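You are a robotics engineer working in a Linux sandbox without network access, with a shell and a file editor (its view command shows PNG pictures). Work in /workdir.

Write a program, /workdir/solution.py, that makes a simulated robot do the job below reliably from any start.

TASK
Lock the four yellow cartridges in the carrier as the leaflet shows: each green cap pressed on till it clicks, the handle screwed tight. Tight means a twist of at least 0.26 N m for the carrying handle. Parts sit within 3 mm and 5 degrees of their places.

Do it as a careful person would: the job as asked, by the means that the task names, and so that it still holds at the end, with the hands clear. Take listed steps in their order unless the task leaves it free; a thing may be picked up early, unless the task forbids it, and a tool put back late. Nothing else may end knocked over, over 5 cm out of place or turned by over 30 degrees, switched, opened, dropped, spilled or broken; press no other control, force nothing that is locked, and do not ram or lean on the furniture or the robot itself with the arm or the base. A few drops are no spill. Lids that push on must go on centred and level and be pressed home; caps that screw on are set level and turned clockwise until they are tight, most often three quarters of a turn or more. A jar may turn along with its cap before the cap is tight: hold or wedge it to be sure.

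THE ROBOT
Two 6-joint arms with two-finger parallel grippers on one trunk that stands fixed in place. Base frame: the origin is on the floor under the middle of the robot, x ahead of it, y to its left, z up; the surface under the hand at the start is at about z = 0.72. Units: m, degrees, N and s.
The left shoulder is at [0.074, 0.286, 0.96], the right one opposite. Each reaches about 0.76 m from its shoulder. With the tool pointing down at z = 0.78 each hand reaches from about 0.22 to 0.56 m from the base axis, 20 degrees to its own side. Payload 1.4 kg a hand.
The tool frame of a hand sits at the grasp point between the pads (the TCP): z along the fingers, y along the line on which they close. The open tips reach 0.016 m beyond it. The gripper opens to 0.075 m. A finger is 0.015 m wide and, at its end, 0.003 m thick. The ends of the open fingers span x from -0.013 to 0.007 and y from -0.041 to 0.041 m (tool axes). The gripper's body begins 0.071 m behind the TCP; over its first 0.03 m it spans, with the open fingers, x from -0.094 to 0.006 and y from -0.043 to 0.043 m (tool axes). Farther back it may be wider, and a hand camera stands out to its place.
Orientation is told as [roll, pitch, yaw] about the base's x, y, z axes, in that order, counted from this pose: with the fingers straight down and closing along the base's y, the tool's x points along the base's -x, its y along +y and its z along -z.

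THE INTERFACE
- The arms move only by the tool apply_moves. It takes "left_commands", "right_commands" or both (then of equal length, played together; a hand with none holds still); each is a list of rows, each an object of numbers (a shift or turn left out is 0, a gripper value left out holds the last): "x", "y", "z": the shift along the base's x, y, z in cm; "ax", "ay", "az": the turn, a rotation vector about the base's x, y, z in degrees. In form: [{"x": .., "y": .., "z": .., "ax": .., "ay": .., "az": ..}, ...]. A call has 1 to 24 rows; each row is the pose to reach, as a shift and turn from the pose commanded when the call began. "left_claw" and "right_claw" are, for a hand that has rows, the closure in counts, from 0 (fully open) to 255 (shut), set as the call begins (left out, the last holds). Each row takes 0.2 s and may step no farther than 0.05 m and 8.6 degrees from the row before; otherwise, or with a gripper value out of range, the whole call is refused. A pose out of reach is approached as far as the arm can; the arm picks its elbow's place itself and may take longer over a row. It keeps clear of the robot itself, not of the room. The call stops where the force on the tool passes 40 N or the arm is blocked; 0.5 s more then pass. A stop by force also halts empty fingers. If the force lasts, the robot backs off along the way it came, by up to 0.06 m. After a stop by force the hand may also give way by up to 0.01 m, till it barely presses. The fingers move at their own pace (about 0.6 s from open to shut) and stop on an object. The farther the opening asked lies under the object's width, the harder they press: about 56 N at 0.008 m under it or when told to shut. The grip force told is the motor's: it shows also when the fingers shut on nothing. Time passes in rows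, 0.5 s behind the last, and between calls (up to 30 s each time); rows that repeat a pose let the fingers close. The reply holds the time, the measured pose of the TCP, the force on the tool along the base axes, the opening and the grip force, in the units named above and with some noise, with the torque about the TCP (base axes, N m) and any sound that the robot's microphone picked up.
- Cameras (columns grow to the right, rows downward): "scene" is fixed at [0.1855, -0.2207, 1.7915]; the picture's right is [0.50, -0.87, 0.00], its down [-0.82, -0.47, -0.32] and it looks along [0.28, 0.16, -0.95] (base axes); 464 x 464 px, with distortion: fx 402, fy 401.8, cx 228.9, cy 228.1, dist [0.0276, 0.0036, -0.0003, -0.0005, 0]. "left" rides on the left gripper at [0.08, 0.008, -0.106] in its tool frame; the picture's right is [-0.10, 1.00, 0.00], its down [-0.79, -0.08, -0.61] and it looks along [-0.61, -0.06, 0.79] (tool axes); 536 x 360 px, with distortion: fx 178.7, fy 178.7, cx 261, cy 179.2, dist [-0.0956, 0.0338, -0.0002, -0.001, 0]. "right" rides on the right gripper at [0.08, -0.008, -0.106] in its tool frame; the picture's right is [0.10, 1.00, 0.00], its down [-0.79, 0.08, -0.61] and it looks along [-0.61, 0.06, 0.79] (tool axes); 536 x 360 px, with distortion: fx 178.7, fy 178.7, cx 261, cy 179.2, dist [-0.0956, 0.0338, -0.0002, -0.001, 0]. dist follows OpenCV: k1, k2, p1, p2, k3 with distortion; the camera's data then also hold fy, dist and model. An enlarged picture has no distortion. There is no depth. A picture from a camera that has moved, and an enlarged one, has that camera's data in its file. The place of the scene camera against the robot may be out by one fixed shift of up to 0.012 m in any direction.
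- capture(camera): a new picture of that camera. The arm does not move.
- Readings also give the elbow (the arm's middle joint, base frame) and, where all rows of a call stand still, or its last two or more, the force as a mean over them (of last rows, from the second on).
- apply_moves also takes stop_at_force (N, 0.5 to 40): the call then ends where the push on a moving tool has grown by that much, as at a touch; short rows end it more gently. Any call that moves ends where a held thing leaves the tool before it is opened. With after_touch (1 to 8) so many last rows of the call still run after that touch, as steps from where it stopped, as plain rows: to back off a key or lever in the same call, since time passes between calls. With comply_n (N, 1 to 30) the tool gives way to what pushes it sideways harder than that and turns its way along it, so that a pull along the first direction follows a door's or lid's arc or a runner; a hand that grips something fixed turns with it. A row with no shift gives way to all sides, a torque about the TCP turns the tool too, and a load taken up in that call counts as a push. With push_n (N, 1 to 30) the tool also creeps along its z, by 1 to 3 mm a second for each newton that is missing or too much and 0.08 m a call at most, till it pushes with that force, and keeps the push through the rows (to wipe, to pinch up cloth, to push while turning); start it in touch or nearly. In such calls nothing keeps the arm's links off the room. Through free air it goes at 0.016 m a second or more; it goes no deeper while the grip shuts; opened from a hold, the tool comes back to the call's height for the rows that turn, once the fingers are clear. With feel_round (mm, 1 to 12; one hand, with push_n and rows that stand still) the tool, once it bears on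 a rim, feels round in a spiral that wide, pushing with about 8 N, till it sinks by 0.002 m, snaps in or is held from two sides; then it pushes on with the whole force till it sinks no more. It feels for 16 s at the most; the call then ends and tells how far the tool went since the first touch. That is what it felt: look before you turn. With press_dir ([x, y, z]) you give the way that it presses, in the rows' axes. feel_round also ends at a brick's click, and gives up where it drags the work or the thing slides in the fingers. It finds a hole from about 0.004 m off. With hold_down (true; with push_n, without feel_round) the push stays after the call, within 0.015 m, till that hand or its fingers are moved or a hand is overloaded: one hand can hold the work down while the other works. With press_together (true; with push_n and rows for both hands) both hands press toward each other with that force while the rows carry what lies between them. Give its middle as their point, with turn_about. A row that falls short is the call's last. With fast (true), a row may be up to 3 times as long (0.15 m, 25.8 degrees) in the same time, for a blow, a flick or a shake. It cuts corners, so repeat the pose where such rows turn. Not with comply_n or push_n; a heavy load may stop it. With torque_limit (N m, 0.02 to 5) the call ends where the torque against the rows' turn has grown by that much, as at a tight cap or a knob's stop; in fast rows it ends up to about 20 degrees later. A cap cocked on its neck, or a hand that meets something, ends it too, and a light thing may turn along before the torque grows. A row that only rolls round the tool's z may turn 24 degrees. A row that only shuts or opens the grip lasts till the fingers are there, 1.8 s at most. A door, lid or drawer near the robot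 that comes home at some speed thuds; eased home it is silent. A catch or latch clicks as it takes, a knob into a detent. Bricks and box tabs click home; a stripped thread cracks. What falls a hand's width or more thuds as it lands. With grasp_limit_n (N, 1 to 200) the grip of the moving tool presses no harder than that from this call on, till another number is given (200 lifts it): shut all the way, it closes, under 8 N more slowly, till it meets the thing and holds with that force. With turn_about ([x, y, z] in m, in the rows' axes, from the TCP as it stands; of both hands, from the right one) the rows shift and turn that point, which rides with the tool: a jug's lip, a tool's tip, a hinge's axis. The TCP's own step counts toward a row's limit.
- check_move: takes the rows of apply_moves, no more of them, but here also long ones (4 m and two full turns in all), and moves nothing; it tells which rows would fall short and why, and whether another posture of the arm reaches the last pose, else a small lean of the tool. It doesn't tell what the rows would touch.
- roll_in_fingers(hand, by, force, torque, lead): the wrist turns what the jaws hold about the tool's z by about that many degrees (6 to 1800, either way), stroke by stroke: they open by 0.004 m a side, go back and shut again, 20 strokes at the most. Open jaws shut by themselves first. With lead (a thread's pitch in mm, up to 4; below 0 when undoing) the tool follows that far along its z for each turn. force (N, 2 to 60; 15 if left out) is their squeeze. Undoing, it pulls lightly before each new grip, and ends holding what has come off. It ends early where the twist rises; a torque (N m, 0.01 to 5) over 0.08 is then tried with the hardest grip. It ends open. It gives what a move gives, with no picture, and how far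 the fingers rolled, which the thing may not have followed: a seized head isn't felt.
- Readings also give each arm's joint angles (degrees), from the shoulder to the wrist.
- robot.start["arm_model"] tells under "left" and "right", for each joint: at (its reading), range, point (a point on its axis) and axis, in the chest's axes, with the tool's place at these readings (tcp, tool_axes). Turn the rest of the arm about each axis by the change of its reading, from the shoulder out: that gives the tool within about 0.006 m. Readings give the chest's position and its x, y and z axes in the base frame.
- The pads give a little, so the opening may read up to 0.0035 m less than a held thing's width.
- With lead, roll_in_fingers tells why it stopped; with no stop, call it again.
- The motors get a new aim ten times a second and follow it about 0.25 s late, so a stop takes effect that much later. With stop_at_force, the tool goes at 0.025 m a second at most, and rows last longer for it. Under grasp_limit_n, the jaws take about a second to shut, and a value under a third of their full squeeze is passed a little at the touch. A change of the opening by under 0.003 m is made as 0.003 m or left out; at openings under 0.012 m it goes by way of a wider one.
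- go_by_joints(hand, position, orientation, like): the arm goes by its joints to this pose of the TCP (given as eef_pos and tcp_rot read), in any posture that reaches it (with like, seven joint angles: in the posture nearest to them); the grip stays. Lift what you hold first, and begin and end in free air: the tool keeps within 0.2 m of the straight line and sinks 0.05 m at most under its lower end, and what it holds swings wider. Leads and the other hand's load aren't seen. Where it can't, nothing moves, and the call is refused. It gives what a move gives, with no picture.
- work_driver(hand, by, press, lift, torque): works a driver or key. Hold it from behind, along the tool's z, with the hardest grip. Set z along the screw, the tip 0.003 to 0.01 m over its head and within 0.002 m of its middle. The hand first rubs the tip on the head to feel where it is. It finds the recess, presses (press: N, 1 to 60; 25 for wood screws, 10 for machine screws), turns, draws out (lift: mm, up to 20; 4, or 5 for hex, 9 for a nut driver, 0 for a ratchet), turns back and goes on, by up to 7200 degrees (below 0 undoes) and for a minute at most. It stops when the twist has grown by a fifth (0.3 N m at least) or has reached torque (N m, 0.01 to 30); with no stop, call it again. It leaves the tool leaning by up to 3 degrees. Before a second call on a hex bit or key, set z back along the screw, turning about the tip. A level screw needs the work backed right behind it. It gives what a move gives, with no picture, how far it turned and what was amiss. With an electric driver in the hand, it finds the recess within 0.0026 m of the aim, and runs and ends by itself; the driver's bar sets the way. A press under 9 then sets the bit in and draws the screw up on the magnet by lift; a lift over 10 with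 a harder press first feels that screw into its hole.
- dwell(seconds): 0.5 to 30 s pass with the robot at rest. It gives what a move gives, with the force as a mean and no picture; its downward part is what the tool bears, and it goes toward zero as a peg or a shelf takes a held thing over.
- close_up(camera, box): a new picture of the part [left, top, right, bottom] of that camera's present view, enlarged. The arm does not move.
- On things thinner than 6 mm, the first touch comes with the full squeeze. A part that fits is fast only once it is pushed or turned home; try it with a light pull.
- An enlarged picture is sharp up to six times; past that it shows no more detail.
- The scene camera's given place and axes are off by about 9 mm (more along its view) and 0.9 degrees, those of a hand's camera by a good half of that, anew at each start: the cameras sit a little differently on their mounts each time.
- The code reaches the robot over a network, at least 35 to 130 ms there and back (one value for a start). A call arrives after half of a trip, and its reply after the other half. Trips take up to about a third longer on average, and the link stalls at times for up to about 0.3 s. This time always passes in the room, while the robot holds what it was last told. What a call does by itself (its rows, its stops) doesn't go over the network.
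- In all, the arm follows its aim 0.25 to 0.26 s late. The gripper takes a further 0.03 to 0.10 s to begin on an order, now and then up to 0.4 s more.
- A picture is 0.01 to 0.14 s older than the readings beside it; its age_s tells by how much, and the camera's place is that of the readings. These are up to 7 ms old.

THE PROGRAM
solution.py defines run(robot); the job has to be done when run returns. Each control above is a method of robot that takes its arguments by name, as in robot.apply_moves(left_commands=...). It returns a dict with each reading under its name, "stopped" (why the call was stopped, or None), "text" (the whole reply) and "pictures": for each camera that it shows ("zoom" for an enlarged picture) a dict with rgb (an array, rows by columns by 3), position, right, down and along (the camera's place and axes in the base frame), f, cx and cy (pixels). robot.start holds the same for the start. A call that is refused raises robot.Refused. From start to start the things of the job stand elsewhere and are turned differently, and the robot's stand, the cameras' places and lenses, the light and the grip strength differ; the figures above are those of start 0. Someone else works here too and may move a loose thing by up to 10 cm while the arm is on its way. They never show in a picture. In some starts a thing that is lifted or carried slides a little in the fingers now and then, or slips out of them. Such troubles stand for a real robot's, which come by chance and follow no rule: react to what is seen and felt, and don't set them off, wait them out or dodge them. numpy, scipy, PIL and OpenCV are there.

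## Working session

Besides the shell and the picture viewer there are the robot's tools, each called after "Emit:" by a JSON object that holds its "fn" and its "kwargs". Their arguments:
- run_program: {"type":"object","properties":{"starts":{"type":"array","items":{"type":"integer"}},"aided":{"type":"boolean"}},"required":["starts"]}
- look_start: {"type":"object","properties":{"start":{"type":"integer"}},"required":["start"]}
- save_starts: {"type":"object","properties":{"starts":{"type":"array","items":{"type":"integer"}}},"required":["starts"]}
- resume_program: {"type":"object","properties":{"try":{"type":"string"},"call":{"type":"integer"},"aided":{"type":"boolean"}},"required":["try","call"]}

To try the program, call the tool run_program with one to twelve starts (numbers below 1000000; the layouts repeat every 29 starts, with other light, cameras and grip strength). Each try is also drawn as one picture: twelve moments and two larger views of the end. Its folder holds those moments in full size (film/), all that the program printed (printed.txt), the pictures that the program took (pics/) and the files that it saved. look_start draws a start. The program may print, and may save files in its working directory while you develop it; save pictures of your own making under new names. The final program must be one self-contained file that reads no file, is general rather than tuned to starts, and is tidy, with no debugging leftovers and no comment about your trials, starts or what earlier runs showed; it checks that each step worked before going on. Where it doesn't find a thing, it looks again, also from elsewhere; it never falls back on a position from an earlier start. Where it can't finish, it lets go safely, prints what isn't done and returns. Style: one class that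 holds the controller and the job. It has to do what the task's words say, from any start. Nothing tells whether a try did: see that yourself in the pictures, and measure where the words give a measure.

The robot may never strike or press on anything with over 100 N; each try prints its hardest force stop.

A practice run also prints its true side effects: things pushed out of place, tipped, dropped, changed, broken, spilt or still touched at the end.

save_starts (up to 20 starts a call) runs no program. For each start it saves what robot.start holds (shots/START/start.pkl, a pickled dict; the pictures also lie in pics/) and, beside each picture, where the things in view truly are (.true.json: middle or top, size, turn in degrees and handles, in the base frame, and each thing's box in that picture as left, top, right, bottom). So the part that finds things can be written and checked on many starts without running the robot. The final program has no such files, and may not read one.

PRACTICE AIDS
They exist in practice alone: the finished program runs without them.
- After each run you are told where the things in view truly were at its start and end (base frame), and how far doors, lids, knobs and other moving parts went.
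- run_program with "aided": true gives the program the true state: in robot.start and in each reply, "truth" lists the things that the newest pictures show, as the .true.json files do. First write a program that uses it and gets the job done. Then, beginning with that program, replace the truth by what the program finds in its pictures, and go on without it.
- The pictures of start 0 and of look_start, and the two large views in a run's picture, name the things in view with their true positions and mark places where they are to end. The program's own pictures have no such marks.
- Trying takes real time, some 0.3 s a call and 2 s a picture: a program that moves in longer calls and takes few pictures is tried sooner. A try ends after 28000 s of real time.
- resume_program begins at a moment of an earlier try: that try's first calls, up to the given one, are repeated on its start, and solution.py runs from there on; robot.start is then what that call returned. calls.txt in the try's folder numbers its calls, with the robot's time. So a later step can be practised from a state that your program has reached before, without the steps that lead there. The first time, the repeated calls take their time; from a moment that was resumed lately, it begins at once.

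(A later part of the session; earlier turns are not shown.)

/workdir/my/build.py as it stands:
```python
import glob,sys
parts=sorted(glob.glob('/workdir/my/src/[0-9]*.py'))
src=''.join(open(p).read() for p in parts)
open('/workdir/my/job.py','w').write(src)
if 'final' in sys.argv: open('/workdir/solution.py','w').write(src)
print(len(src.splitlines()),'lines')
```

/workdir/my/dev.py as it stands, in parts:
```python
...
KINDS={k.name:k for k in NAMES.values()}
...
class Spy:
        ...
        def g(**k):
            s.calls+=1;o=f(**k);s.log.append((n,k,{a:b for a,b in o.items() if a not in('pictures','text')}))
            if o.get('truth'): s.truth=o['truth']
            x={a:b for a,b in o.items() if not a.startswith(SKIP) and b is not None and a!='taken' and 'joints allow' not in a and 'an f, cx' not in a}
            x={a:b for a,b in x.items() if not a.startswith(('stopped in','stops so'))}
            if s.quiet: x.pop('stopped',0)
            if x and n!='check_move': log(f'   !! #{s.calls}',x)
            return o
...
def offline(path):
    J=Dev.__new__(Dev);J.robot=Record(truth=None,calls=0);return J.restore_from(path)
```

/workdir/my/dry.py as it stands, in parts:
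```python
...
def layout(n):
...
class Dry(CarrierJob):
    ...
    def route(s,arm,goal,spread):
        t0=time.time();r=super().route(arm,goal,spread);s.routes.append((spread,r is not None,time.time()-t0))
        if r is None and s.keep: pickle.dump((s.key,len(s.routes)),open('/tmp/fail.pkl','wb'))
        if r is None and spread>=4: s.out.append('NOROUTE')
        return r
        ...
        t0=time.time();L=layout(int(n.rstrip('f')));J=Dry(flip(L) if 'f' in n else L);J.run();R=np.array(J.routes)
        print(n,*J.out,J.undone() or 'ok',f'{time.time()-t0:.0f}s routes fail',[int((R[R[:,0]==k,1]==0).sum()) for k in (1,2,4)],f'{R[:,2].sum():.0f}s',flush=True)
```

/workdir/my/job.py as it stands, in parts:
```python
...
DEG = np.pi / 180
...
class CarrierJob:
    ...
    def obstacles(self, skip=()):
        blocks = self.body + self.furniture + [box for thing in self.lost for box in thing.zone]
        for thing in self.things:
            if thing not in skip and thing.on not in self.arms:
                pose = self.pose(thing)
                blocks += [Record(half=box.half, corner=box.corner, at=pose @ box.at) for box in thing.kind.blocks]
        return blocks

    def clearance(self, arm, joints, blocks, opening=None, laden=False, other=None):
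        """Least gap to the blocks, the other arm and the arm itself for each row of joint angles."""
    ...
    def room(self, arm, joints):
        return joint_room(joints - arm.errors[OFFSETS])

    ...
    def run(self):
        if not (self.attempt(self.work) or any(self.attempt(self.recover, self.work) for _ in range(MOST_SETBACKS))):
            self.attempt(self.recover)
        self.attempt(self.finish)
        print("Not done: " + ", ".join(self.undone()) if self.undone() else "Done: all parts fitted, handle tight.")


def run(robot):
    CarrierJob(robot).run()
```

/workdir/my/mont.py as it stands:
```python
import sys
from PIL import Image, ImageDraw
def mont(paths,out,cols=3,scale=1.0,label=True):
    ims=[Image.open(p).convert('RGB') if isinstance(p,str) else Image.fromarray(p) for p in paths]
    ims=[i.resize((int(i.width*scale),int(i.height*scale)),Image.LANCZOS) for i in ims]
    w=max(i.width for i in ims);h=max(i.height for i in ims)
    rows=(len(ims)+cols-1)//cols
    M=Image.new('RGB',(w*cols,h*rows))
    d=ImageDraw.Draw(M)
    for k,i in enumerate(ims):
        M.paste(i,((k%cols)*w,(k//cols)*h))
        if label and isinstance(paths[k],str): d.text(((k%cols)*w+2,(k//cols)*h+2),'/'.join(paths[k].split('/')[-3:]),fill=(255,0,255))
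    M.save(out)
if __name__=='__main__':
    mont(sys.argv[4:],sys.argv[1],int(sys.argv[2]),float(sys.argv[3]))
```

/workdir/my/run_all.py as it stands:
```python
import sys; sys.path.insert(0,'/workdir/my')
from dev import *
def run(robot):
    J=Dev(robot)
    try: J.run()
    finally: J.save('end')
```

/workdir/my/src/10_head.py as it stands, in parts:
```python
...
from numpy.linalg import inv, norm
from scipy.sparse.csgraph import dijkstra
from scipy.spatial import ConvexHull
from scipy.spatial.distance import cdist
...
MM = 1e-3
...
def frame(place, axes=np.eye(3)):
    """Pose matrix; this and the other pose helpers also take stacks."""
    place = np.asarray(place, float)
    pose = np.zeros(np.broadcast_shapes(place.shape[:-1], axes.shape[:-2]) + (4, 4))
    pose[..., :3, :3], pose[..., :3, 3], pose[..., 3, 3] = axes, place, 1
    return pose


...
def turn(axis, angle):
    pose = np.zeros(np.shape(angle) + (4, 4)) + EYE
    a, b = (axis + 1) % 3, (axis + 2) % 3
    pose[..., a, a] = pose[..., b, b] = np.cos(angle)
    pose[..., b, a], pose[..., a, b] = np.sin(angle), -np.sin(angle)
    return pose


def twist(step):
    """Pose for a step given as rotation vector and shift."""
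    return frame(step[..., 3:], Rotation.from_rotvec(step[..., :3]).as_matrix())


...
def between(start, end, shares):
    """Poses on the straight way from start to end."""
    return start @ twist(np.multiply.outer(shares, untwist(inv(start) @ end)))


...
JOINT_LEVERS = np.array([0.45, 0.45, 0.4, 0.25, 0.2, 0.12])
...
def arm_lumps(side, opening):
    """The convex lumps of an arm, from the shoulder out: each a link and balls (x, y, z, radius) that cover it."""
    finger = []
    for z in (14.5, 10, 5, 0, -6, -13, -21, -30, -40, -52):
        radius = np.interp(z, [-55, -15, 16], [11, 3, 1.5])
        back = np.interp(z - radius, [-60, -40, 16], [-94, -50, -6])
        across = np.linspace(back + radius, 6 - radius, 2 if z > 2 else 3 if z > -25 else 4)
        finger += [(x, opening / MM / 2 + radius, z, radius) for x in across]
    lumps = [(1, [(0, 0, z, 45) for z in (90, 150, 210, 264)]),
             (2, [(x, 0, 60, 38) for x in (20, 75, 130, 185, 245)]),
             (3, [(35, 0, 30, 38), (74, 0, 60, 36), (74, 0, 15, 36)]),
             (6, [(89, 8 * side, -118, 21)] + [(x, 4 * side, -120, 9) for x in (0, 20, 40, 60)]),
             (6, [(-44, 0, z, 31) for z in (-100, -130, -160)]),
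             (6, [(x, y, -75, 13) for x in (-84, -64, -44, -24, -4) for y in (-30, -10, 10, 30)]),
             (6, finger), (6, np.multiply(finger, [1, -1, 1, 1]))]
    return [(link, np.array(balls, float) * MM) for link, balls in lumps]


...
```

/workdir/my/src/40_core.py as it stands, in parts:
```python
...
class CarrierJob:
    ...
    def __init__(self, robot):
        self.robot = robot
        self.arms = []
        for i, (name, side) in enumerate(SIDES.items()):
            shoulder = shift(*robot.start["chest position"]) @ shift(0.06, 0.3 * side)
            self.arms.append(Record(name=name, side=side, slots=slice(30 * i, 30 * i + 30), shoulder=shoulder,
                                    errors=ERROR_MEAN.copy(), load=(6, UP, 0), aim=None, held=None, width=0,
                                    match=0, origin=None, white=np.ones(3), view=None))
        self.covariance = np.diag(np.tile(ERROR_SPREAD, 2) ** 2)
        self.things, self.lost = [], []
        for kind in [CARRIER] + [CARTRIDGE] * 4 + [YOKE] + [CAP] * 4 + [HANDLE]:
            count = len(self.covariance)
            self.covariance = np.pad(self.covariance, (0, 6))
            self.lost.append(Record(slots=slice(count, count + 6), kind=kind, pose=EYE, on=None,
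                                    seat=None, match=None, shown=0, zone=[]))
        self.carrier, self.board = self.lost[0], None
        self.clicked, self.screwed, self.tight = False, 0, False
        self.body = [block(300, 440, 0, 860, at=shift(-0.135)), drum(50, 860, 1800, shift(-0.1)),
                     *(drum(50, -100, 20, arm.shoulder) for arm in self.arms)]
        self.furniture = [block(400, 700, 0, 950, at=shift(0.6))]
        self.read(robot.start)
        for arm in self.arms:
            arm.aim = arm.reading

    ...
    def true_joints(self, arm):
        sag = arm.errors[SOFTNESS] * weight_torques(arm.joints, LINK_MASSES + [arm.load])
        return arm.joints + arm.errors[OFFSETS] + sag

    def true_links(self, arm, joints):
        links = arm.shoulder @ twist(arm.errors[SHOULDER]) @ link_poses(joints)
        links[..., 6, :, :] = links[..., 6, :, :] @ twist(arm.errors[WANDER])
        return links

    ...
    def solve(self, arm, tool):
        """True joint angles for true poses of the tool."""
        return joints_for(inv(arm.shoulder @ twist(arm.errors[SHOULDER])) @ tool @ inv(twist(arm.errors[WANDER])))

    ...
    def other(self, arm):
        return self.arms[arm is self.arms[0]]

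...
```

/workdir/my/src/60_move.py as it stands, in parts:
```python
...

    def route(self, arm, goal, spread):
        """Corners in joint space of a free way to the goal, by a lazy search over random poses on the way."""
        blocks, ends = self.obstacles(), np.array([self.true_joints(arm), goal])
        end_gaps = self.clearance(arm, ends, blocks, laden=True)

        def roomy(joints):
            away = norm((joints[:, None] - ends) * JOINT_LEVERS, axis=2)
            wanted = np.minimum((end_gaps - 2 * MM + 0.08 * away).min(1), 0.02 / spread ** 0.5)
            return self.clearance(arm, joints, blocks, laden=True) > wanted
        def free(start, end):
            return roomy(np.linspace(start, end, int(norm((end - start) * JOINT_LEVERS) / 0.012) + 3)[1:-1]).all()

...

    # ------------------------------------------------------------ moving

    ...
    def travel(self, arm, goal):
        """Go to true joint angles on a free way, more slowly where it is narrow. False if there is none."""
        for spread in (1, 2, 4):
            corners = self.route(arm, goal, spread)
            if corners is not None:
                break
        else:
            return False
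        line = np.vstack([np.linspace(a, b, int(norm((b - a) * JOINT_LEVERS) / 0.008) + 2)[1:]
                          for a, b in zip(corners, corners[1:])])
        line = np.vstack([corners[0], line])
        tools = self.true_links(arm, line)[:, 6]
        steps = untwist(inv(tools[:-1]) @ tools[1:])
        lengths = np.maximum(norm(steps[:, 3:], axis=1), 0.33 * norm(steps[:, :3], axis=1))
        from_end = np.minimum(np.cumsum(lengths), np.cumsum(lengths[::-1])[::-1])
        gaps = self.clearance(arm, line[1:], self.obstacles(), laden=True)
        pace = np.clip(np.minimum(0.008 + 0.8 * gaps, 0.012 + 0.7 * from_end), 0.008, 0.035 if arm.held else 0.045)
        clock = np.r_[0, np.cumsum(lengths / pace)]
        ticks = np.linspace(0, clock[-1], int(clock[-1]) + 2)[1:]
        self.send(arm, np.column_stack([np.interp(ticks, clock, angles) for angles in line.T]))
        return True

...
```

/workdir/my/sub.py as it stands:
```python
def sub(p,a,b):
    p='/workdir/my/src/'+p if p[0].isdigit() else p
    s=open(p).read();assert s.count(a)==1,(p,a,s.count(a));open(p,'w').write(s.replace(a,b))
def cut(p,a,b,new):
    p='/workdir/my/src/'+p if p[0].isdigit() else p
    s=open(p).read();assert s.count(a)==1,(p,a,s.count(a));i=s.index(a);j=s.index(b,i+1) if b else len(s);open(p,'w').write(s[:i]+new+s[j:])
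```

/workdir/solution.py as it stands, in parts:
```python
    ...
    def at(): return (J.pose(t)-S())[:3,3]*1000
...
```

```bash
cd /workdir/my; cat > t_route.py <<'E'
from dry import *
import copy
class D2(Dry):
    def route(s,arm,goal,spread):
        r=super().route(arm,goal,spread)
        if r is None and spread==1:
            ends=np.array([s.true_joints(arm),goal]);B=s.obstacles()
            print('FAIL',arm.name,'held',arm.held and arm.held.kind.name,'gaps',s.clearance(arm,ends,B,laden=True)*1000,s.clearance(arm,ends,B)*1000,'room',s.room(arm,ends)/DEG,'\n  ',ends[0]/DEG,ends[1]/DEG,s.true_links(arm,ends)[:,6,:3,3].ravel()*1000)
            s.robot=Record(calls=0,log=[]) if 0 else s.robot
            global K;K+=1
            d={k:v for k,v in s.__dict__.items() if k not in('robot','reply')};d['goal']=goal;d['side']=s.arms.index(arm) if 0 else int(arm is s.arms[1])
            class P(pickle.Pickler):
                def persistent_id(_,o): return next((n for n,k in KINDS.items() if k is o),None) or next(((n,i) for n,k in KINDS.items() for i,x in enumerate(getattr(k,'seats',())) if x is o),None)
            d['at']=0
            P(open(f'/tmp/rf{K:03d}.pkl','wb')).dump(d)
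        return r
K=0
job.print=lambda *a:None;job.MOST_SETBACKS=0
for n in sys.argv[1:]:
    J=D2(layout(int(n)));J.run();print(n,*J.out,flush=True)
E
python3 build.py; timeout 400 python3 t_route.py 0 2 3 5
```

```text
1654 lines
FAIL left held cartridge gaps [20.2 11.3] [20.2 11.3] room [59.9 34.7] 
   [  0.4  18.9  20.1   3.6  17.2 -14.8] [-21.5  40.1 -16.5  37.6 -47.3  48.8] [538.4 341.8 911.  502.7  18.7 920. ]
FAIL left held None gaps [14.2 19.8] [14.2 19.8] room [36.2  8.9] 
   [-16.5  31.6  -8.3  42.3 -45.8  58. ] [  0.  -19.6  10.4  75.1   0.2   0. ] [ 489.3   75.4  935.8  281.5  300.6 1069.9]
FAIL right held cartridge gaps [16.8 11.9] [16.8 11.9] room [50.9 31.8] 
   [59.1 25.7 10.9  3.8  2.9 -2.4] [ 14.4  38.2 -14.3  45.3  50.2 -58.8] [322.4 150.7 910.9 503.5 -79.1 919.2]
FAIL right held cartridge gaps [16.8 12.9] [16.8 12.9] room [50.9 34.2] 
   [59.1 25.7 10.9  3.8  2.9 -2.4] [ 14.8  34.9  -8.5  37.5  47.8 -51.4] [322.4 150.7 910.9 503.4 -79.1 919.2]
FAIL right held cartridge gaps [16.8 10.8] [16.8 10.8] room [50.9 29.9] 
   [59.1 25.7 10.9  3.8  2.9 -2.4] [ 14.1  42.  -21.1  54.1  52.  -66.7] [322.4 150.7 910.9 503.5 -79.1 919.2]
FAIL right held cartridge gaps [16.8 11.3] [16.8 11.3] room [50.9 44. ] 
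   [59.1 25.7 10.9  3.8  2.9 -2.4] [ 54.6  40.1 -10.    9.9   0.2  -0.1] [322.4 150.7 910.9 399.7 179.5 902.4]
FAIL right held cartridge gaps [11.4 12. ] [11.4 12. ] room [42.6 31.5] 
   [ 54.5  39.7 -11.4  12.2   0.7  -0.6] [ 14.4  37.7 -13.4  44.4  50.5 -58.6] [399.6 178.8 910.8 502.8 -78.5 919.6]
FAIL right held cartridge gaps [11.4 13.1] [11.4 13.1] room [42.6 33.9] 
   [ 54.5  39.7 -11.4  12.2   0.7  -0.6] [ 14.8  34.5  -7.7  36.6  48.1 -51.1] [399.6 178.8 910.8 502.8 -78.4 919.6]
FAIL right held cartridge gaps [11.4 10.9] [11.4 10.9] room [42.6 29.6] 
   [ 54.5  39.7 -11.4  12.2   0.7  -0.6] [ 14.1  41.5 -20.2  53.2  52.4 -66.5] [399.6 178.8 910.8 502.8 -78.5 919.6]
FAIL right held cartridge gaps [11.3 11.8] [11.3 11.8] room [41.3 31.8] 
   [ 54.9  40.2 -12.7  13.4  -0.3  -0.5] [ 14.6  38.3 -14.5  45.5  50.2 -59.1] [399.2 180.7 911.5 503.3 -77.7 919.5]
FAIL right held cartridge gaps [11.3 12.9] [11.3 12.9] room [41.3 34.1] 
   [ 54.9  40.2 -12.7  13.4  -0.3  -0.5] [ 15.   35.   -8.7  37.7  47.9 -51.7] [399.2 180.7 911.5 503.3 -77.7 919.5]
FAIL right held cartridge gaps [11.3 10.8] [11.3 10.8] room [41.3 29.8] 
   [ 54.9  40.2 -12.7  13.4  -0.3  -0.5] [ 14.3  42.1 -21.2  54.2  52.1 -67. ] [399.2 180.7 911.5 503.2 -77.7 919.5]
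FAIL right held cartridge gaps [11.5 11.8] [11.5 11.8] room [42.8 31.7] 
   [ 54.7  39.5 -11.2  12.1   0.3  -0.4] [ 14.5  38.5 -14.9  45.9  50.3 -59. ] [398.7 179.  911.1 503.5 -78.2 919.8]
FAIL right held cartridge gaps [11.5 12.8] [11.5 12.8] room [42.8 34. ] 
   [ 54.7  39.5 -11.2  12.1   0.3  -0.4] [ 14.9  35.2  -9.1  38.1  48.  -51.6] [398.7 179.  911.1 503.5 -78.2 919.8]
FAIL right held cartridge gaps [11.5 10.7] [11.5 10.7] room [42.8 29.3] 
   [ 54.7  39.5 -11.2  12.1   0.3  -0.4] [ 14.2  42.3 -21.8  54.7  52.1 -66.9] [398.7 179.  911.1 503.5 -78.2 919.8]
0 car:l0.9/50 car:r1.0/50 NOROUTE NOROUTE NOROUTE car:r1.4/50 NOROUTE NOROUTE NOROUTE car:r1.4/50 NOROUTE NOROUTE NOROUTE car:r1.4/50 NOROUTE NOROUTE NOROUTE [the cartridge can't be brought to its seat]
FAIL left held None gaps [19.6  9.1] [19.6  9.1] room [ 8.9 32.9] 
   [  0.  -19.9  10.3  75.1   0.    0. ] [-28.7  52.3 -21.1  32.8   0.8  -1.5] [ 281.   300.  1071.1  529.9   43.7  810.6]
2 han:l5.7/130>103 NOROUTE [no free way to the handle]
FAIL right held handle gaps [20.8 14.8] [20.8 14.8] room [42.  48.9] 
   [ 48.9  17.5  38.   31.3   0.6 -10.2] [31.4 30.  21.4 35.1 -0.3  1.4] [ 234.  -109.7  801.4  334.6 -131.9  791.8]
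FAIL left held None gaps [23.9 11.3] [23.9 11.3] room [42.9 36.5] 
   [-47.8  -9.   28.8  41.1   9.  -15.8] [-18.9  37.2  -5.4  47.5  -9.3  -4.7] [278.3  80.3 963.7 447.7 134.9 850.4]
FAIL left held cartridge gaps [19.  13.7] [19.  13.7] room [28.8 13.8] 
   [-0.1 21.1  4.1 55.2  0.1 -0.4] [-56.9  32.8 -14.9  70.2  -4.8  72.8] [419.1 299.4 911.8 307.4 -27.8 920.1]
FAIL left held cartridge gaps [19.  13.7] [19.  13.7] room [28.8 12.9] 
   [-0.1 21.1  4.1 55.2  0.1 -0.4] [-56.9  32.8 -14.9  71.1  -5.   77.8] [419.1 299.4 911.8 307.4 -27.9 920.1]
FAIL left held cartridge gaps [19.  13.7] [19.  13.7] room [28.8 12.1] 
   [-0.1 21.1  4.1 55.2  0.1 -0.4] [-57.   32.8 -14.9  71.9  -5.1  82.7] [419.1 299.4 911.8 307.5 -28.  920.1]
FAIL left held cartridge gaps [18.7 13.6] [18.7 13.6] room [28.7 13.7] 
   [ 0.1 21.6  3.4 55.3 -0.3  0.2] [-57.   33.1 -15.2  70.3  -4.8  73. ] [421.7 299.9 911.9 307.3 -28.9 919.3]
FAIL left held cartridge gaps [18.7 13.6] [18.7 13.6] room [28.7 12.8] 
   [ 0.1 21.6  3.4 55.3 -0.3  0.2] [-57.   33.1 -15.2  71.2  -5.   77.9] [421.7 299.9 911.9 307.2 -29.  919.3]
FAIL left held cartridge gaps [18.7 13.6] [18.7 13.6] room [28.7 14.5] 
   [ 0.1 21.6  3.4 55.3 -0.3  0.2] [-56.9  33.2 -15.3  69.5  -4.5  68.1] [421.7 299.9 911.9 307.3 -28.9 919.3]
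3 han:r3.0/100>103 car:l0.4/20 car:r0.5/50 car:l0.1/30 car:l12.2/100>90 car:l6.2/70>0 car:l1.4/10 NOROUTE NOROUTE NOROUTE car:l1.4/10 NOROUTE NOROUTE NOROUTE [the cartridge can't be brought to its seat]
FAIL left held None gaps [19.6  9. ] [19.6  9. ] room [ 8.9 24.8] 
   [  0.  -19.9  10.3  75.1   0.    0. ] [-26.7  59.2 -29.2  25.5   6.1  -8.8] [ 281.   300.  1071.1  591.6   45.4  802.1]
5 cap:l3.5/35>0 NOROUTE [no free way to the cap]
```

```bash
cd /workdir/my; cat > e1.py <<'E'
from sub import *
cut('60_move.py','    def route(self','    # ------------------------------------------------------------ moving','''    def route(self, arm, goal, margin):
        """Corners in joint space of a way to the goal that keeps a margin, except near its ends. None if none is found.

        Two random trees grow from the ends, in turn by shifts of the tool and toward poses between the ends.
        """
        blocks, ends = self.obstacles(), np.array([self.true_joints(arm), goal])
        end_gaps, least_room = self.clearance(arm, ends, blocks, laden=True), min(0, self.room(arm, ends).min())

        def rays(starts, targets, longest=np.inf):
            """How far, as a share, each straight way is free."""
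            lengths = norm((targets - starts) * JOINT_LEVERS, axis=1) + 1e-9
            count = int(min(lengths.max(), longest) / 0.014) + 2
            shares = np.minimum(1, longest / lengths)[:, None] * np.arange(count + 1) / count
            joints = (starts[:, None] + shares[:, 1:, None] * (targets - starts)[:, None]).reshape(-1, 6)
            away = norm((joints[:, None] - ends) * JOINT_LEVERS, axis=2)
            wanted = np.minimum((end_gaps - 2 * MM + 3 * margin * away).min(1), margin)
            fine = (self.clearance(arm, joints, blocks, laden=True) > wanted) & (self.room(arm, joints) > least_room - DEG)
            return shares[np.arange(len(starts)), fine.reshape(len(starts), -1).cumprod(1).sum(1)]

        def shortened(way):
            corners = [0]
            while corners[-1] < len(way) - 1:
                here = corners[-1]
                later = np.arange(len(way) - 1, here, -1)
                corners.append(later[((rays(way[[here] * len(later)], way[later]) == 1) | (later == here + 1)).argmax()])
            return way[corners]

        nodes, parents, trees, tried = ends, [None, None], np.array([0, 1]), set()
        for _ in range(25):
            ours, theirs = np.flatnonzero(trees == 0), np.flatnonzero(trees == 1)
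            spans = cdist(nodes[ours] * JOINT_LEVERS, nodes[theirs] * JOINT_LEVERS)
            spans[[i in tried for i in ours]] += 0.3
            spans[:, [j in tried for j in theirs]] += 0.3
            pairs = np.unravel_index(np.argsort(spans, None)[:40:10], spans.shape)
            pairs = np.c_[ours[pairs[0]], theirs[pairs[1]]]
            tried.update(pairs.ravel())
            for way in pairs[rays(*nodes[pairs.T]) == 1].tolist():
                while parents[way[0]] is not None:
                    way.insert(0, parents[way[0]])
                while parents[way[-1]] is not None:
                    way.append(parents[way[-1]])
                return shortened(nodes[way])
            for tree, members in enumerate((ours, theirs)):
                stops = between(*self.true_links(arm, ends)[:, 6], self.random.uniform(0, 1, 12))
                stops = turn(Z, self.random.normal(0, 0.4, 12)) @ twist(self.random.normal(0, 0.15, (12, 6))) @ stops
                stops[:, :3, 3] = self.random.uniform([0.2, -0.35, 0.85], [0.6, 0.35, 1.25], (12, 3))
                targets = self.solve(arm, stops)
                starts = members[cdist(targets * JOINT_LEVERS, nodes[members] * JOINT_LEVERS).argmin(1)]
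                movers = np.r_[starts, starts[:4]]
                shifts = frame(self.random.normal([0, 0, 0.05], 0.05, (len(movers), 3)))
                targets = np.vstack([targets, self.solve(arm, shifts @ self.true_links(arm, nodes[movers])[:, 6])])
                starts = np.r_[starts, movers]
                steps = rays(nodes[starts], targets, 0.12)[:, None] * (targets - nodes[starts])
                grown = norm(steps * JOINT_LEVERS, axis=1) > 0.02
                nodes = np.vstack([nodes, (nodes[starts] + steps)[grown]])
                parents += list(starts[grown])
                trees = np.r_[trees, np.full(grown.sum(), tree)]
        return None

''')
sub('60_move.py','''        for spread in (1, 2, 4):
            corners = self.route(arm, goal, spread)''','''        for margin in (0.022, 0.016, 0.01):
            corners = self.route(arm, goal, margin)''')
sub('40_core.py','''        self.robot = robot
''','''        self.robot, self.random = robot, np.random.default_rng(0)
''')
sub('10_head.py','from scipy.sparse.csgraph import dijkstra\n','')
E
python3 e1.py; python3 build.py; cat > t_r2.py <<'E'
from dev import *
import glob
for f in sorted(glob.glob('/tmp/rf*.pkl')):
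    J=offline(f);J.random=np.random.default_rng(0);a=J.arms[J.side];o=[]
    for k in range(3):
        t0=time.time();r=J.route(a,J.goal,0.022)
        o.append(f"{time.time()-t0:.1f}s "+('FAIL' if r is None else f"n{len(r)} L{norm(np.diff(r,axis=0)*JOINT_LEVERS,axis=1).sum():.2f} z{J.true_links(a,r)[:,6,2,3].max():.2f}"))
    print(f[-7:-4],*o,sep=' | ',flush=True)
E
timeout 550 python3 t_r2.py
```

```text
1669 lines
001 | 2.0s FAIL | 1.9s FAIL | 2.0s FAIL
002 | 0.2s n4 L0.63 z1.07 | 0.2s n3 L0.54 z1.07 | 0.1s n3 L0.52 z1.07
003 | 2.1s FAIL | 2.1s FAIL | 2.1s FAIL
004 | 1.6s n5 L0.95 z1.09 | 2.1s FAIL | 0.6s n5 L0.81 z1.05
005 | 2.0s FAIL | 2.1s FAIL | 2.1s FAIL
006 | 1.5s FAIL | 1.6s FAIL | 1.5s FAIL
007 | 2.3s FAIL | 2.5s FAIL | 2.5s FAIL
008 | 2.2s FAIL | 2.4s FAIL | 2.2s FAIL
009 | 2.3s FAIL | 2.3s FAIL | 2.3s FAIL
010 | 2.2s FAIL | 2.5s FAIL | 2.4s FAIL
011 | 2.0s FAIL | 2.1s FAIL | 1.8s FAIL
012 | 2.3s FAIL | 2.3s FAIL | 2.5s FAIL
013 | 2.6s FAIL | 2.4s FAIL | 2.4s FAIL
014 | 2.6s FAIL | 2.4s FAIL | 1.8s FAIL
015 | 2.3s FAIL | 2.4s FAIL | 2.3s FAIL
016 | 0.7s FAIL | 0.8s FAIL | 0.8s FAIL
017 | 0.1s n3 L0.48 z0.91 | 0.1s n4 L0.38 z0.86 | 0.1s n4 L0.44 z0.90
018 | 0.2s n4 L0.61 z1.03 | 0.2s n4 L0.64 z0.99 | 0.1s n4 L0.57 z0.98
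019 | 3.0s FAIL | 2.8s FAIL | 2.9s FAIL
020 | 2.8s FAIL | 2.7s FAIL | 2.7s FAIL
021 | 2.7s FAIL | 2.6s FAIL | 2.7s FAIL
022 | 2.6s FAIL | 2.6s FAIL | 2.6s FAIL
023 | 2.9s FAIL | 2.8s FAIL | 2.8s FAIL
024 | 2.9s FAIL | 2.8s FAIL | 2.8s FAIL
025 | 0.7s FAIL | 0.7s FAIL | 0.7s FAIL
```

```bash
cd /workdir/my; cat > t_r3.py <<'E'
from dev import *
def why(J,a,q):
    B=J.obstacles();g=[J.clearance(a,q[None],[b],laden=True)[0] for b in B];i=np.argmin(g);own=J.clearance(a,q[None],[],laden=True)[0]
    return f"{g[i]*1000:.1f} own {own*1000:.1f} blk{i} at{B[i].at[:3,3]*1000} half{B[i].half*1000}"
for n in sys.argv[1:]:
    J=offline(f'/tmp/rf{n}.pkl');a=J.arms[J.side];ends=np.array([J.true_joints(a),J.goal]);print('case',n,'other',J.other(a).joints/DEG)
    for e in ends:
        print(' end',why(J,a,e))
        T=J.true_links(a,e)[6]
        for d in ([0,0,.03],[0,0,.08],[0,0,.16],[.03,0,0],[-.03,0,0],[0,.03,0],[0,-.03,0]):
            q=J.solve(a,frame(d)@T);print('    ',d,why(J,a,q),round(J.room(a,q)/DEG))
E
python3 t_r3.py 006 016 019
```

```text
case 006 other [  0.  -19.7  10.   75.    0.2   0. ]
 end 16.8 own 60.0 blk3 at[  60. -300.  920.] half[50. 50. 60.]
     [0, 0, 0.03] 17.8 own 60.0 blk3 at[  60. -300.  920.] half[50. 50. 60.] 51
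     [0, 0, 0.08] 18.9 own 59.4 blk3 at[  60. -300.  920.] half[50. 50. 60.] 51
     [0, 0, 0.16] 18.3 own 38.8 blk3 at[  60. -300.  920.] half[50. 50. 60.] 32
     [0.03, 0, 0] 15.3 own 60.0 blk3 at[  60. -300.  920.] half[50. 50. 60.] 54
     [-0.03, 0, 0] 18.2 own 60.0 blk3 at[  60. -300.  920.] half[50. 50. 60.] 47
     [0, 0.03, 0] 14.4 own 51.2 blk3 at[  60. -300.  920.] half[50. 50. 60.] 49
     [0, -0.03, 0] 19.2 own 60.0 blk3 at[  60. -300.  920.] half[50. 50. 60.] 53
 end 11.3 own 60.0 blk3 at[  60. -300.  920.] half[50. 50. 60.]
     [0, 0, 0.03] 11.8 own 51.7 blk3 at[  60. -300.  920.] half[50. 50. 60.] 40
     [0, 0, 0.08] 12.1 own 48.8 blk3 at[  60. -300.  920.] half[50. 50. 60.] 30
     [0, 0, 0.16] 10.6 own 21.8 blk3 at[  60. -300.  920.] half[50. 50. 60.] 2
     [0.03, 0, 0] 10.2 own 60.0 blk3 at[  60. -300.  920.] half[50. 50. 60.] 37
     [-0.03, 0, 0] 12.4 own 55.5 blk3 at[  60. -300.  920.] half[50. 50. 60.] 50
     [0, 0.03, 0] 9.9 own 36.4 blk3 at[  60. -300.  920.] half[50. 50. 60.] 34
     [0, -0.03, 0] 13.0 own 60.0 blk3 at[  60. -300.  920.] half[50. 50. 60.] 53
case 016 other [  0. -20.  10.  75.   0.   0.]
 end 19.6 own 60.0 blk2 at[ 60. 300. 920.] half[50. 50. 60.]
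     [0, 0, 0.03] 21.1 own 60.0 blk2 at[ 60. 300. 920.] half[50. 50. 60.] 2
     [0, 0, 0.08] 23.6 own 51.7 blk2 at[ 60. 300. 920.] half[50. 50. 60.] -10
     [0, 0, 0.16] 11.1 own 11.1 blk0 at[-135.    0.  430.] half[300. 440. 430.] -42
     [0.03, 0, 0] 22.4 own 60.0 blk2 at[ 60. 300. 920.] half[50. 50. 60.] 11
     [-0.03, 0, 0] 16.0 own 50.6 blk2 at[ 60. 300. 920.] half[50. 50. 60.] 6
     [0, 0.03, 0] 19.9 own 60.0 blk2 at[ 60. 300. 920.] half[50. 50. 60.] 9
     [0, -0.03, 0] 19.9 own 60.0 blk2 at[ 60. 300. 920.] half[50. 50. 60.] 9
 end 9.1 own 60.0 blk2 at[ 60. 300. 920.] half[50. 50. 60.]
     [0, 0, 0.03] 9.3 own 60.0 blk2 at[ 60. 300. 920.] half[50. 50. 60.] 30
     [0, 0, 0.08] 9.5 own 60.0 blk2 at[ 60. 300. 920.] half[50. 50. 60.] 21
     [0, 0, 0.16] 9.0 own 60.0 blk2 at[ 60. 300. 920.] half[50. 50. 60.] -8
     [0.03, 0, 0] 9.1 own 60.0 blk2 at[ 60. 300. 920.] half[50. 50. 60.] 19
     [-0.03, 0, 0] -1.7 own 60.0 blk16 at[352.   71.  817.5] half[33. 33. 83.] 44
     [0, 0.03, 0] -13.7 own 60.0 blk10 at[515.  147.  817.5] half[33. 33. 83.] 39
     [0, -0.03, 0] 8.9 own 60.0 blk2 at[ 60. 300. 920.] half[50. 50. 60.] 25
case 019 other [  0.  -19.8  10.   74.9  -0.2   0. ]
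 end 19.0 own 60.0 blk2 at[ 60. 300. 920.] half[50. 50. 60.]
     [0, 0, 0.03] 19.5 own 60.0 blk2 at[ 60. 300. 920.] half[50. 50. 60.] 22
     [0, 0, 0.08] 19.4 own 60.0 blk2 at[ 60. 300. 920.] half[50. 50. 60.] 11
     [0, 0, 0.16] 16.0 own 46.4 blk2 at[ 60. 300. 920.] half[50. 50. 60.] -11
     [0.03, 0, 0] 15.8 own 60.0 blk2 at[ 60. 300. 920.] half[50. 50. 60.] 26
     [-0.03, 0, 0] 22.0 own 60.0 blk2 at[ 60. 300. 920.] half[50. 50. 60.] 31
     [0, 0.03, 0] 18.9 own 60.0 blk2 at[ 60. 300. 920.] half[50. 50. 60.] 29
     [0, -0.03, 0] 18.9 own 60.0 blk2 at[ 60. 300. 920.] half[50. 50. 60.] 29
 end 13.7 own 60.0 blk2 at[ 60. 300. 920.] half[50. 50. 60.]
     [0, 0, 0.03] 13.7 own 60.0 blk2 at[ 60. 300. 920.] half[50. 50. 60.] 7
     [0, 0, 0.08] 12.9 own 60.0 blk2 at[ 60. 300. 920.] half[50. 50. 60.] -6
     [0, 0, 0.16] 9.7 own 60.0 blk2 at[ 60. 300. 920.] half[50. 50. 60.] -33
     [0.03, 0, 0] -15.3 own 60.0 blk13 at[395.  -20.  825.4] half[33. 33. 83.] 11
     [-0.03, 0, 0] 15.3 own 60.0 blk2 at[ 60. 300. 920.] half[50. 50. 60.] 16
     [0, 0.03, 0] -15.3 own 60.0 blk10 at[315.   60.  825.4] half[33. 33. 83.] 17
     [0, -0.03, 0] 11.5 own 53.0 blk2 at[ 60. 300. 920.] half[50. 50. 60.] 10
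```

```bash
cd /workdir/my; python3 - <<'E'
from sub import *
sub('10_head.py','for z in (90, 150, 210, 264)','for z in (135, 178, 221, 264)')
E
python3 build.py; timeout 550 python3 t_r2.py
```

```text
1669 lines
001 | 0.1s n3 L0.50 z0.96 | 0.1s n3 L0.57 z0.98 | 0.1s n3 L0.50 z0.97
002 | 0.0s n2 L0.51 z1.07 | 0.0s n2 L0.51 z1.07 | 0.0s n2 L0.51 z1.07
003 | 0.5s n4 L0.82 z1.05 | 0.4s n4 L0.88 z1.07 | 0.5s n5 L0.80 z0.99
004 | 0.3s n5 L0.69 z0.98 | 0.3s n5 L0.71 z0.97 | 0.4s n4 L0.78 z1.05
005 | 0.5s n4 L0.83 z1.05 | 0.5s n4 L0.83 z1.01 | 0.5s n4 L0.83 z0.97
006 | 0.0s n2 L0.19 z0.91 | 0.0s n2 L0.19 z0.91 | 0.0s n2 L0.19 z0.91
007 | 0.5s n5 L0.85 z1.06 | 0.4s n5 L0.82 z1.10 | 0.4s n5 L0.95 z1.12
008 | 0.5s n5 L0.85 z1.06 | 0.5s n4 L0.88 z1.00 | 0.5s n4 L0.96 z0.97
009 | 0.5s n5 L0.84 z1.06 | 0.5s n4 L0.97 z1.00 | 0.5s n5 L0.93 z1.12
010 | 0.5s n5 L0.85 z1.06 | 0.5s n4 L0.88 z1.00 | 0.5s n5 L0.95 z1.12
011 | 0.5s n5 L0.85 z1.06 | 0.4s n4 L0.90 z1.07 | 0.5s n6 L1.02 z1.02
012 | 0.4s n5 L0.89 z1.05 | 0.4s n4 L0.86 z1.02 | 0.7s n4 L0.78 z1.13
013 | 0.5s n5 L0.84 z1.06 | 0.6s n4 L0.88 z1.00 | 0.5s n5 L0.88 z1.10
014 | 0.5s n5 L0.85 z1.06 | 0.5s n4 L0.88 z1.00 | 0.5s n4 L0.79 z1.05
015 | 0.5s n5 L0.83 z1.06 | 0.6s n4 L0.97 z1.00 | 0.5s n5 L0.93 z1.12
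016 | 0.1s n3 L0.89 z1.07 | 0.1s n3 L0.87 z1.07 | 0.1s n3 L0.96 z1.07
017 | 0.0s n2 L0.21 z0.80 | 0.0s n2 L0.21 z0.80 | 0.0s n2 L0.21 z0.80
018 | 0.1s n4 L0.57 z1.00 | 0.1s n4 L0.62 z1.05 | 0.1s n4 L0.61 z1.02
019 | 2.9s FAIL | 2.8s FAIL | 2.6s n6 L1.11 z1.02
020 | 2.8s FAIL | 1.5s n5 L0.97 z1.06 | 2.4s FAIL
021 | 2.6s FAIL | 1.4s n5 L0.93 z1.05 | 2.5s FAIL
022 | 2.6s FAIL | 2.7s FAIL | 2.5s n7 L1.16 z1.05
023 | 2.7s FAIL | 1.5s n5 L0.97 z1.06 | 2.5s FAIL
024 | 2.7s FAIL | 2.8s FAIL | 2.9s n7 L1.11 z0.99
025 | 0.0s n3 L0.79 z1.07 | 0.1s n3 L0.80 z1.07 | 0.0s n3 L0.81 z1.07
```

```bash
cd /workdir/my; python3 - <<'E'
from sub import *
sub('/workdir/my/dry.py',"if r is None and spread>=4:","if r is None and spread<=0.01:")
sub('/workdir/my/dry.py',"for k in (1,2,4)]","for k in (0.022,0.016,0.01)]")
E
(timeout 570 python3 dry.py 0 1 2 3 4 5 6 7 8 9 > /tmp/d1.txt 2>&1 &) ; timeout 570 python3 dry.py 10 11 12 13 14 15 16 17 18 19 > /tmp/d2.txt 2>&1; sleep 5; cat /tmp/d1.txt /tmp/d2.txt
```

```text
0 car:l0.5/50 car:r0.5/50 car:l0.1/30 car:l10.6/130>90 car:l3.3/70 yok:r0.9/25 cap:r1.8/15 cap:r1.9/20 cap:r2.3/30 cap:r3.0/40 han:r3.8/60 r50 ok 47s routes fail [0, 0, 0] 5s
1 car:l0.3/40 car:r0.6/50 car:l0.1/30 car:l11.3/130>90 car:l5.6/70>0 car:r0.9/50 yok:r0.9/25 cap:r1.7/15 cap:l1.8/15 cap:r2.3/20 cap:l2.6/35 han:r2.6/80 r50 ok 74s routes fail [0, 0, 0] 5s
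2 car:r0.1/20 car:r0.5/50 car:l0.1/30 car:l1.7/60 yok:r0.8/20 cap:r1.6/15 cap:r1.7/15 cap:r1.8/15 cap:r1.9/20 han:l9.3/120>103 han:l2.4/80 r40 ok 56s routes fail [0, 0, 0] 5s
3 han:r3.0/100>103 car:l0.1/20 car:l0.3/40 car:r0.1/40 car:l8.7/90>90 car:l3.0/70 yok:r0.9/25 cap:l1.7/15 cap:r1.8/15 cap:r2.6/30 cap:r4.3/25 han:l9.7/100>103 han:l2.9/80 r50 ok 68s routes fail [0, 0, 0] 8s
4 car:r0.5/50 car:l0.5/50 car:l10.8/130>90 car:l2.3/70 car:l14.8/130>90 car:l3.2/70 yok:r1.0/35 cap:l1.8/20 cap:r1.8/20 cap:l2.0/25 cap:r2.3/30 han:l8.8/80>103 han:l2.7/80 l50 ok 66s routes fail [0, 0, 0] 6s
5 cap:l3.1/35>0 car:r0.7/60 car:l0.7/60 car:l0.1/40 car:r0.9/50 yok:r1.2/45 cap:l1.9/20 cap:r2.0/25 cap:r2.6/35 cap:r3.1/45 han:r2.5/80 l60 ok 55s routes fail [0, 0, 0] 5s
6 car:l0.3/40 car:r0.8/60 car:l0.1/30 car:l11.4/130>90 car:l6.4/70>0 car:l1.7/60 yok:r0.9/25 cap:r1.7/15 cap:r1.8/20 cap:r2.3/30 cap:r3.3/40 han:l3.7/60 r50 ok 68s routes fail [0, 0, 0] 5s
7 car:l0.5/50 car:r0.5/50 car:l0.1/30 car:r1.1/60 yok:r0.9/25 cap:r1.8/15 cap:l1.8/20 cap:r2.0/25 cap:l2.4/30 han:l8.8/70>103 han:l2.7/80 r50 ok 49s routes fail [0, 0, 0] 5s
8 car:l0.1/20 car:l0.3/40 car:l0.2/30 car:l1.2/10 yok:r0.9/25 cap:l1.6/15 cap:r1.7/15 cap:r2.8/35 cap:r3.5/25 han:r3.8/80 r50 ok 63s routes fail [1, 0, 0] 13s
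10 cap:r1.6/0>0 car:r0.1/20 car:r0.5/50 car:l0.1/30 car:l1.7/60 yok:r0.8/20 cap:r1.6/15 cap:r1.7/15 cap:r1.8/15 cap:r2.2/20 han:r3.5/80 r40 ok 75s routes fail [0, 0, 0] 6s
11 car:r0.5/50 car:l0.5/50 car:l0.1/30 car:r1.1/60 yok:r0.9/25 cap:r1.8/15 cap:r2.1/20 cap:l2.9/35 cap:l2.9/40 han:r3.8/60 r50 ok 48s routes fail [0, 0, 0] 5s
12 car:l0.3/40 car:r0.5/40 car:r0.1/30 car:l0.8/40 yok:r0.9/25 cap:r1.7/15 cap:l1.8/15 cap:r1.9/20 cap:r2.3/30 han:r2.8/80 r50 ok 53s routes fail [0, 0, 0] 3s
13 car:r0.3/40 car:l0.4/40 car:l0.1/30 car:l1.9/60 yok:r1.0/30 cap:r1.8/15 cap:r2.0/20 cap:l2.1/20 cap:r2.3/30 [no handle can be grasped] [no handle can be grasped] [no handle can be grasped] ['1 x handle not fitted', 'handle not tight'] 63s routes fail [0, 0, 0] 3s
14 cap:r2.4/10>0 car:r0.1/20 car:r0.5/40 car:l0.1/30 han:l6.0/160>103 car:r0.8/40 yok:r0.8/20 cap:r1.6/10 cap:r1.9/10 cap:r2.5/10 cap:r2.7/15 han:l2.6/80 r40 ok 80s routes fail [0, 0, 0] 4s
15 cap:r2.5/35>0 car:r0.7/60 car:l1.0/50 car:l0.1/30 car:l1.6/60 yok:r1.2/45 cap:r2.0/25 cap:l2.1/20 cap:l2.5/35 [no cap can be grasped] [no cap can be grasped] [no cap can be grasped] ['1 x cap not fitted', '1 x handle not fitted', 'handle not tight'] 130s routes fail [0, 0, 0] 4s
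16 car:r0.5/50 car:l0.5/50 car:l0.1/30 car:l1.7/60 yok:r1.0/35 cap:l1.8/20 cap:r1.8/20 cap:l2.0/25 cap:l2.7/35 han:r4.0/60 l50 ok 46s routes fail [0, 0, 0] 4s
17 car:l0.3/40 car:r0.5/40 car:r0.1/30 car:l0.8/40 yok:r0.9/25 cap:r1.7/15 cap:r1.8/20 cap:l2.0/25 cap:r2.6/30 han:r3.5/60 r50 ok 47s routes fail [0, 0, 0] 3s
```

```bash
cd /workdir/my; (timeout 1500 python3 dry.py 9 18 19 2f 3f 4f 7f 13f 14f 0f 5f 12f > /tmp/d1.txt 2>&1 &) ; cp run_all.py ../solution.py
```

```text
(no output)
```

Emit:
{"fn": "run_program", "kwargs": {"starts": [8], "aided": true}}

```text
start 8: the program ran to its end; ended at 1007 s after 641 calls; force stops 1, the hardest at 40 N; side effects: none; picture: runs/027_start8/film.png
truly, at the start (base frame, m): yellow gas cartridge middle [0.39, 0.202, 0.83], turned 152.0 degrees; yellow gas cartridge middle [0.467, 0.336, 0.83], turned 179.0 degrees; yellow gas cartridge middle [0.207, 0.139, 0.83], turned 110.0 degrees; yellow gas cartridge middle [0.289, 0.365, 0.83], turned 122.0 degrees; yoke plate middle [0.385, -0.315, 0.76], turned -90.0 degrees; carrying handle middle [0.476, -0.166, 0.748], turned 178.0 degrees; green stem cap middle [0.27, -0.16, 0.744], turned 38.0 degrees; green stem cap middle [0.355, -0.205, 0.744], turned 145.0 degrees; green stem cap middle [0.396, -0.094, 0.744], turned -126.0 degrees; green stem cap middle [0.179, -0.263, 0.744], turned -92.0 degrees; carrier base middle [0.355, 0.02, 0.843], turned -90.0 degrees; cartridge board middle [0.335, 0.02, 0.733], turned -90.0 degrees; carrier leaflet middle [0.68, -0.171, 0.853], turned -81.0 degrees
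truly, at the end (base frame, m): yellow gas cartridge middle [0.283, 0.358, 0.83], turned -168.0 degrees; yellow gas cartridge middle [0.464, 0.347, 0.84], turned -166.0 degrees; yellow gas cartridge middle [0.207, 0.139, 0.83], turned 111.0 degrees; yellow gas cartridge middle [0.324, 0.41, 0.83], turned 127.0 degrees; yoke plate middle [0.385, -0.315, 0.76], turned -90.0 degrees; carrying handle middle [0.476, -0.166, 0.748], turned 178.0 degrees; green stem cap middle [0.27, -0.16, 0.744], turned 38.0 degrees; green stem cap middle [0.355, -0.205, 0.744], turned 145.0 degrees; green stem cap middle [0.396, -0.094, 0.744], turned -126.0 degrees; green stem cap middle [0.179, -0.263, 0.744], turned -92.0 degrees; carrier base middle [0.415, 0.322, 0.843], turned -21.0 degrees
Setback: the cartridge doesn't go into its seat
Setback: the cartridge doesn't go into its seat
Setback: the cartridge doesn't go into its seat
Setback: the cartridge doesn't sit right
Setback: the cartridge doesn't go into its seat
Setback: the cartridge isn't where it was
Setback: the cartridge isn't where it was
Setback: the cartridge isn't where it was
Setback: the cartridge isn't where it was
Setback: the left arm was stopped in row 6 (left hand): the force on the tool passed its limit at 40 N (the readings are from after the stop); the commanded pose is now the measured one
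Setback: the cartridge isn't where it was
Setback: the cartridge isn't where it was
Setback: the cartridge isn't where it was
Setback: the cartridge isn't where it was
Setback: the cartridge isn't where it was
Not done: 4 x cartridge not fitted, 1 x yoke plate not fitted, 4 x cap not fitted, 1 x handle not fitted, handle not tight
```

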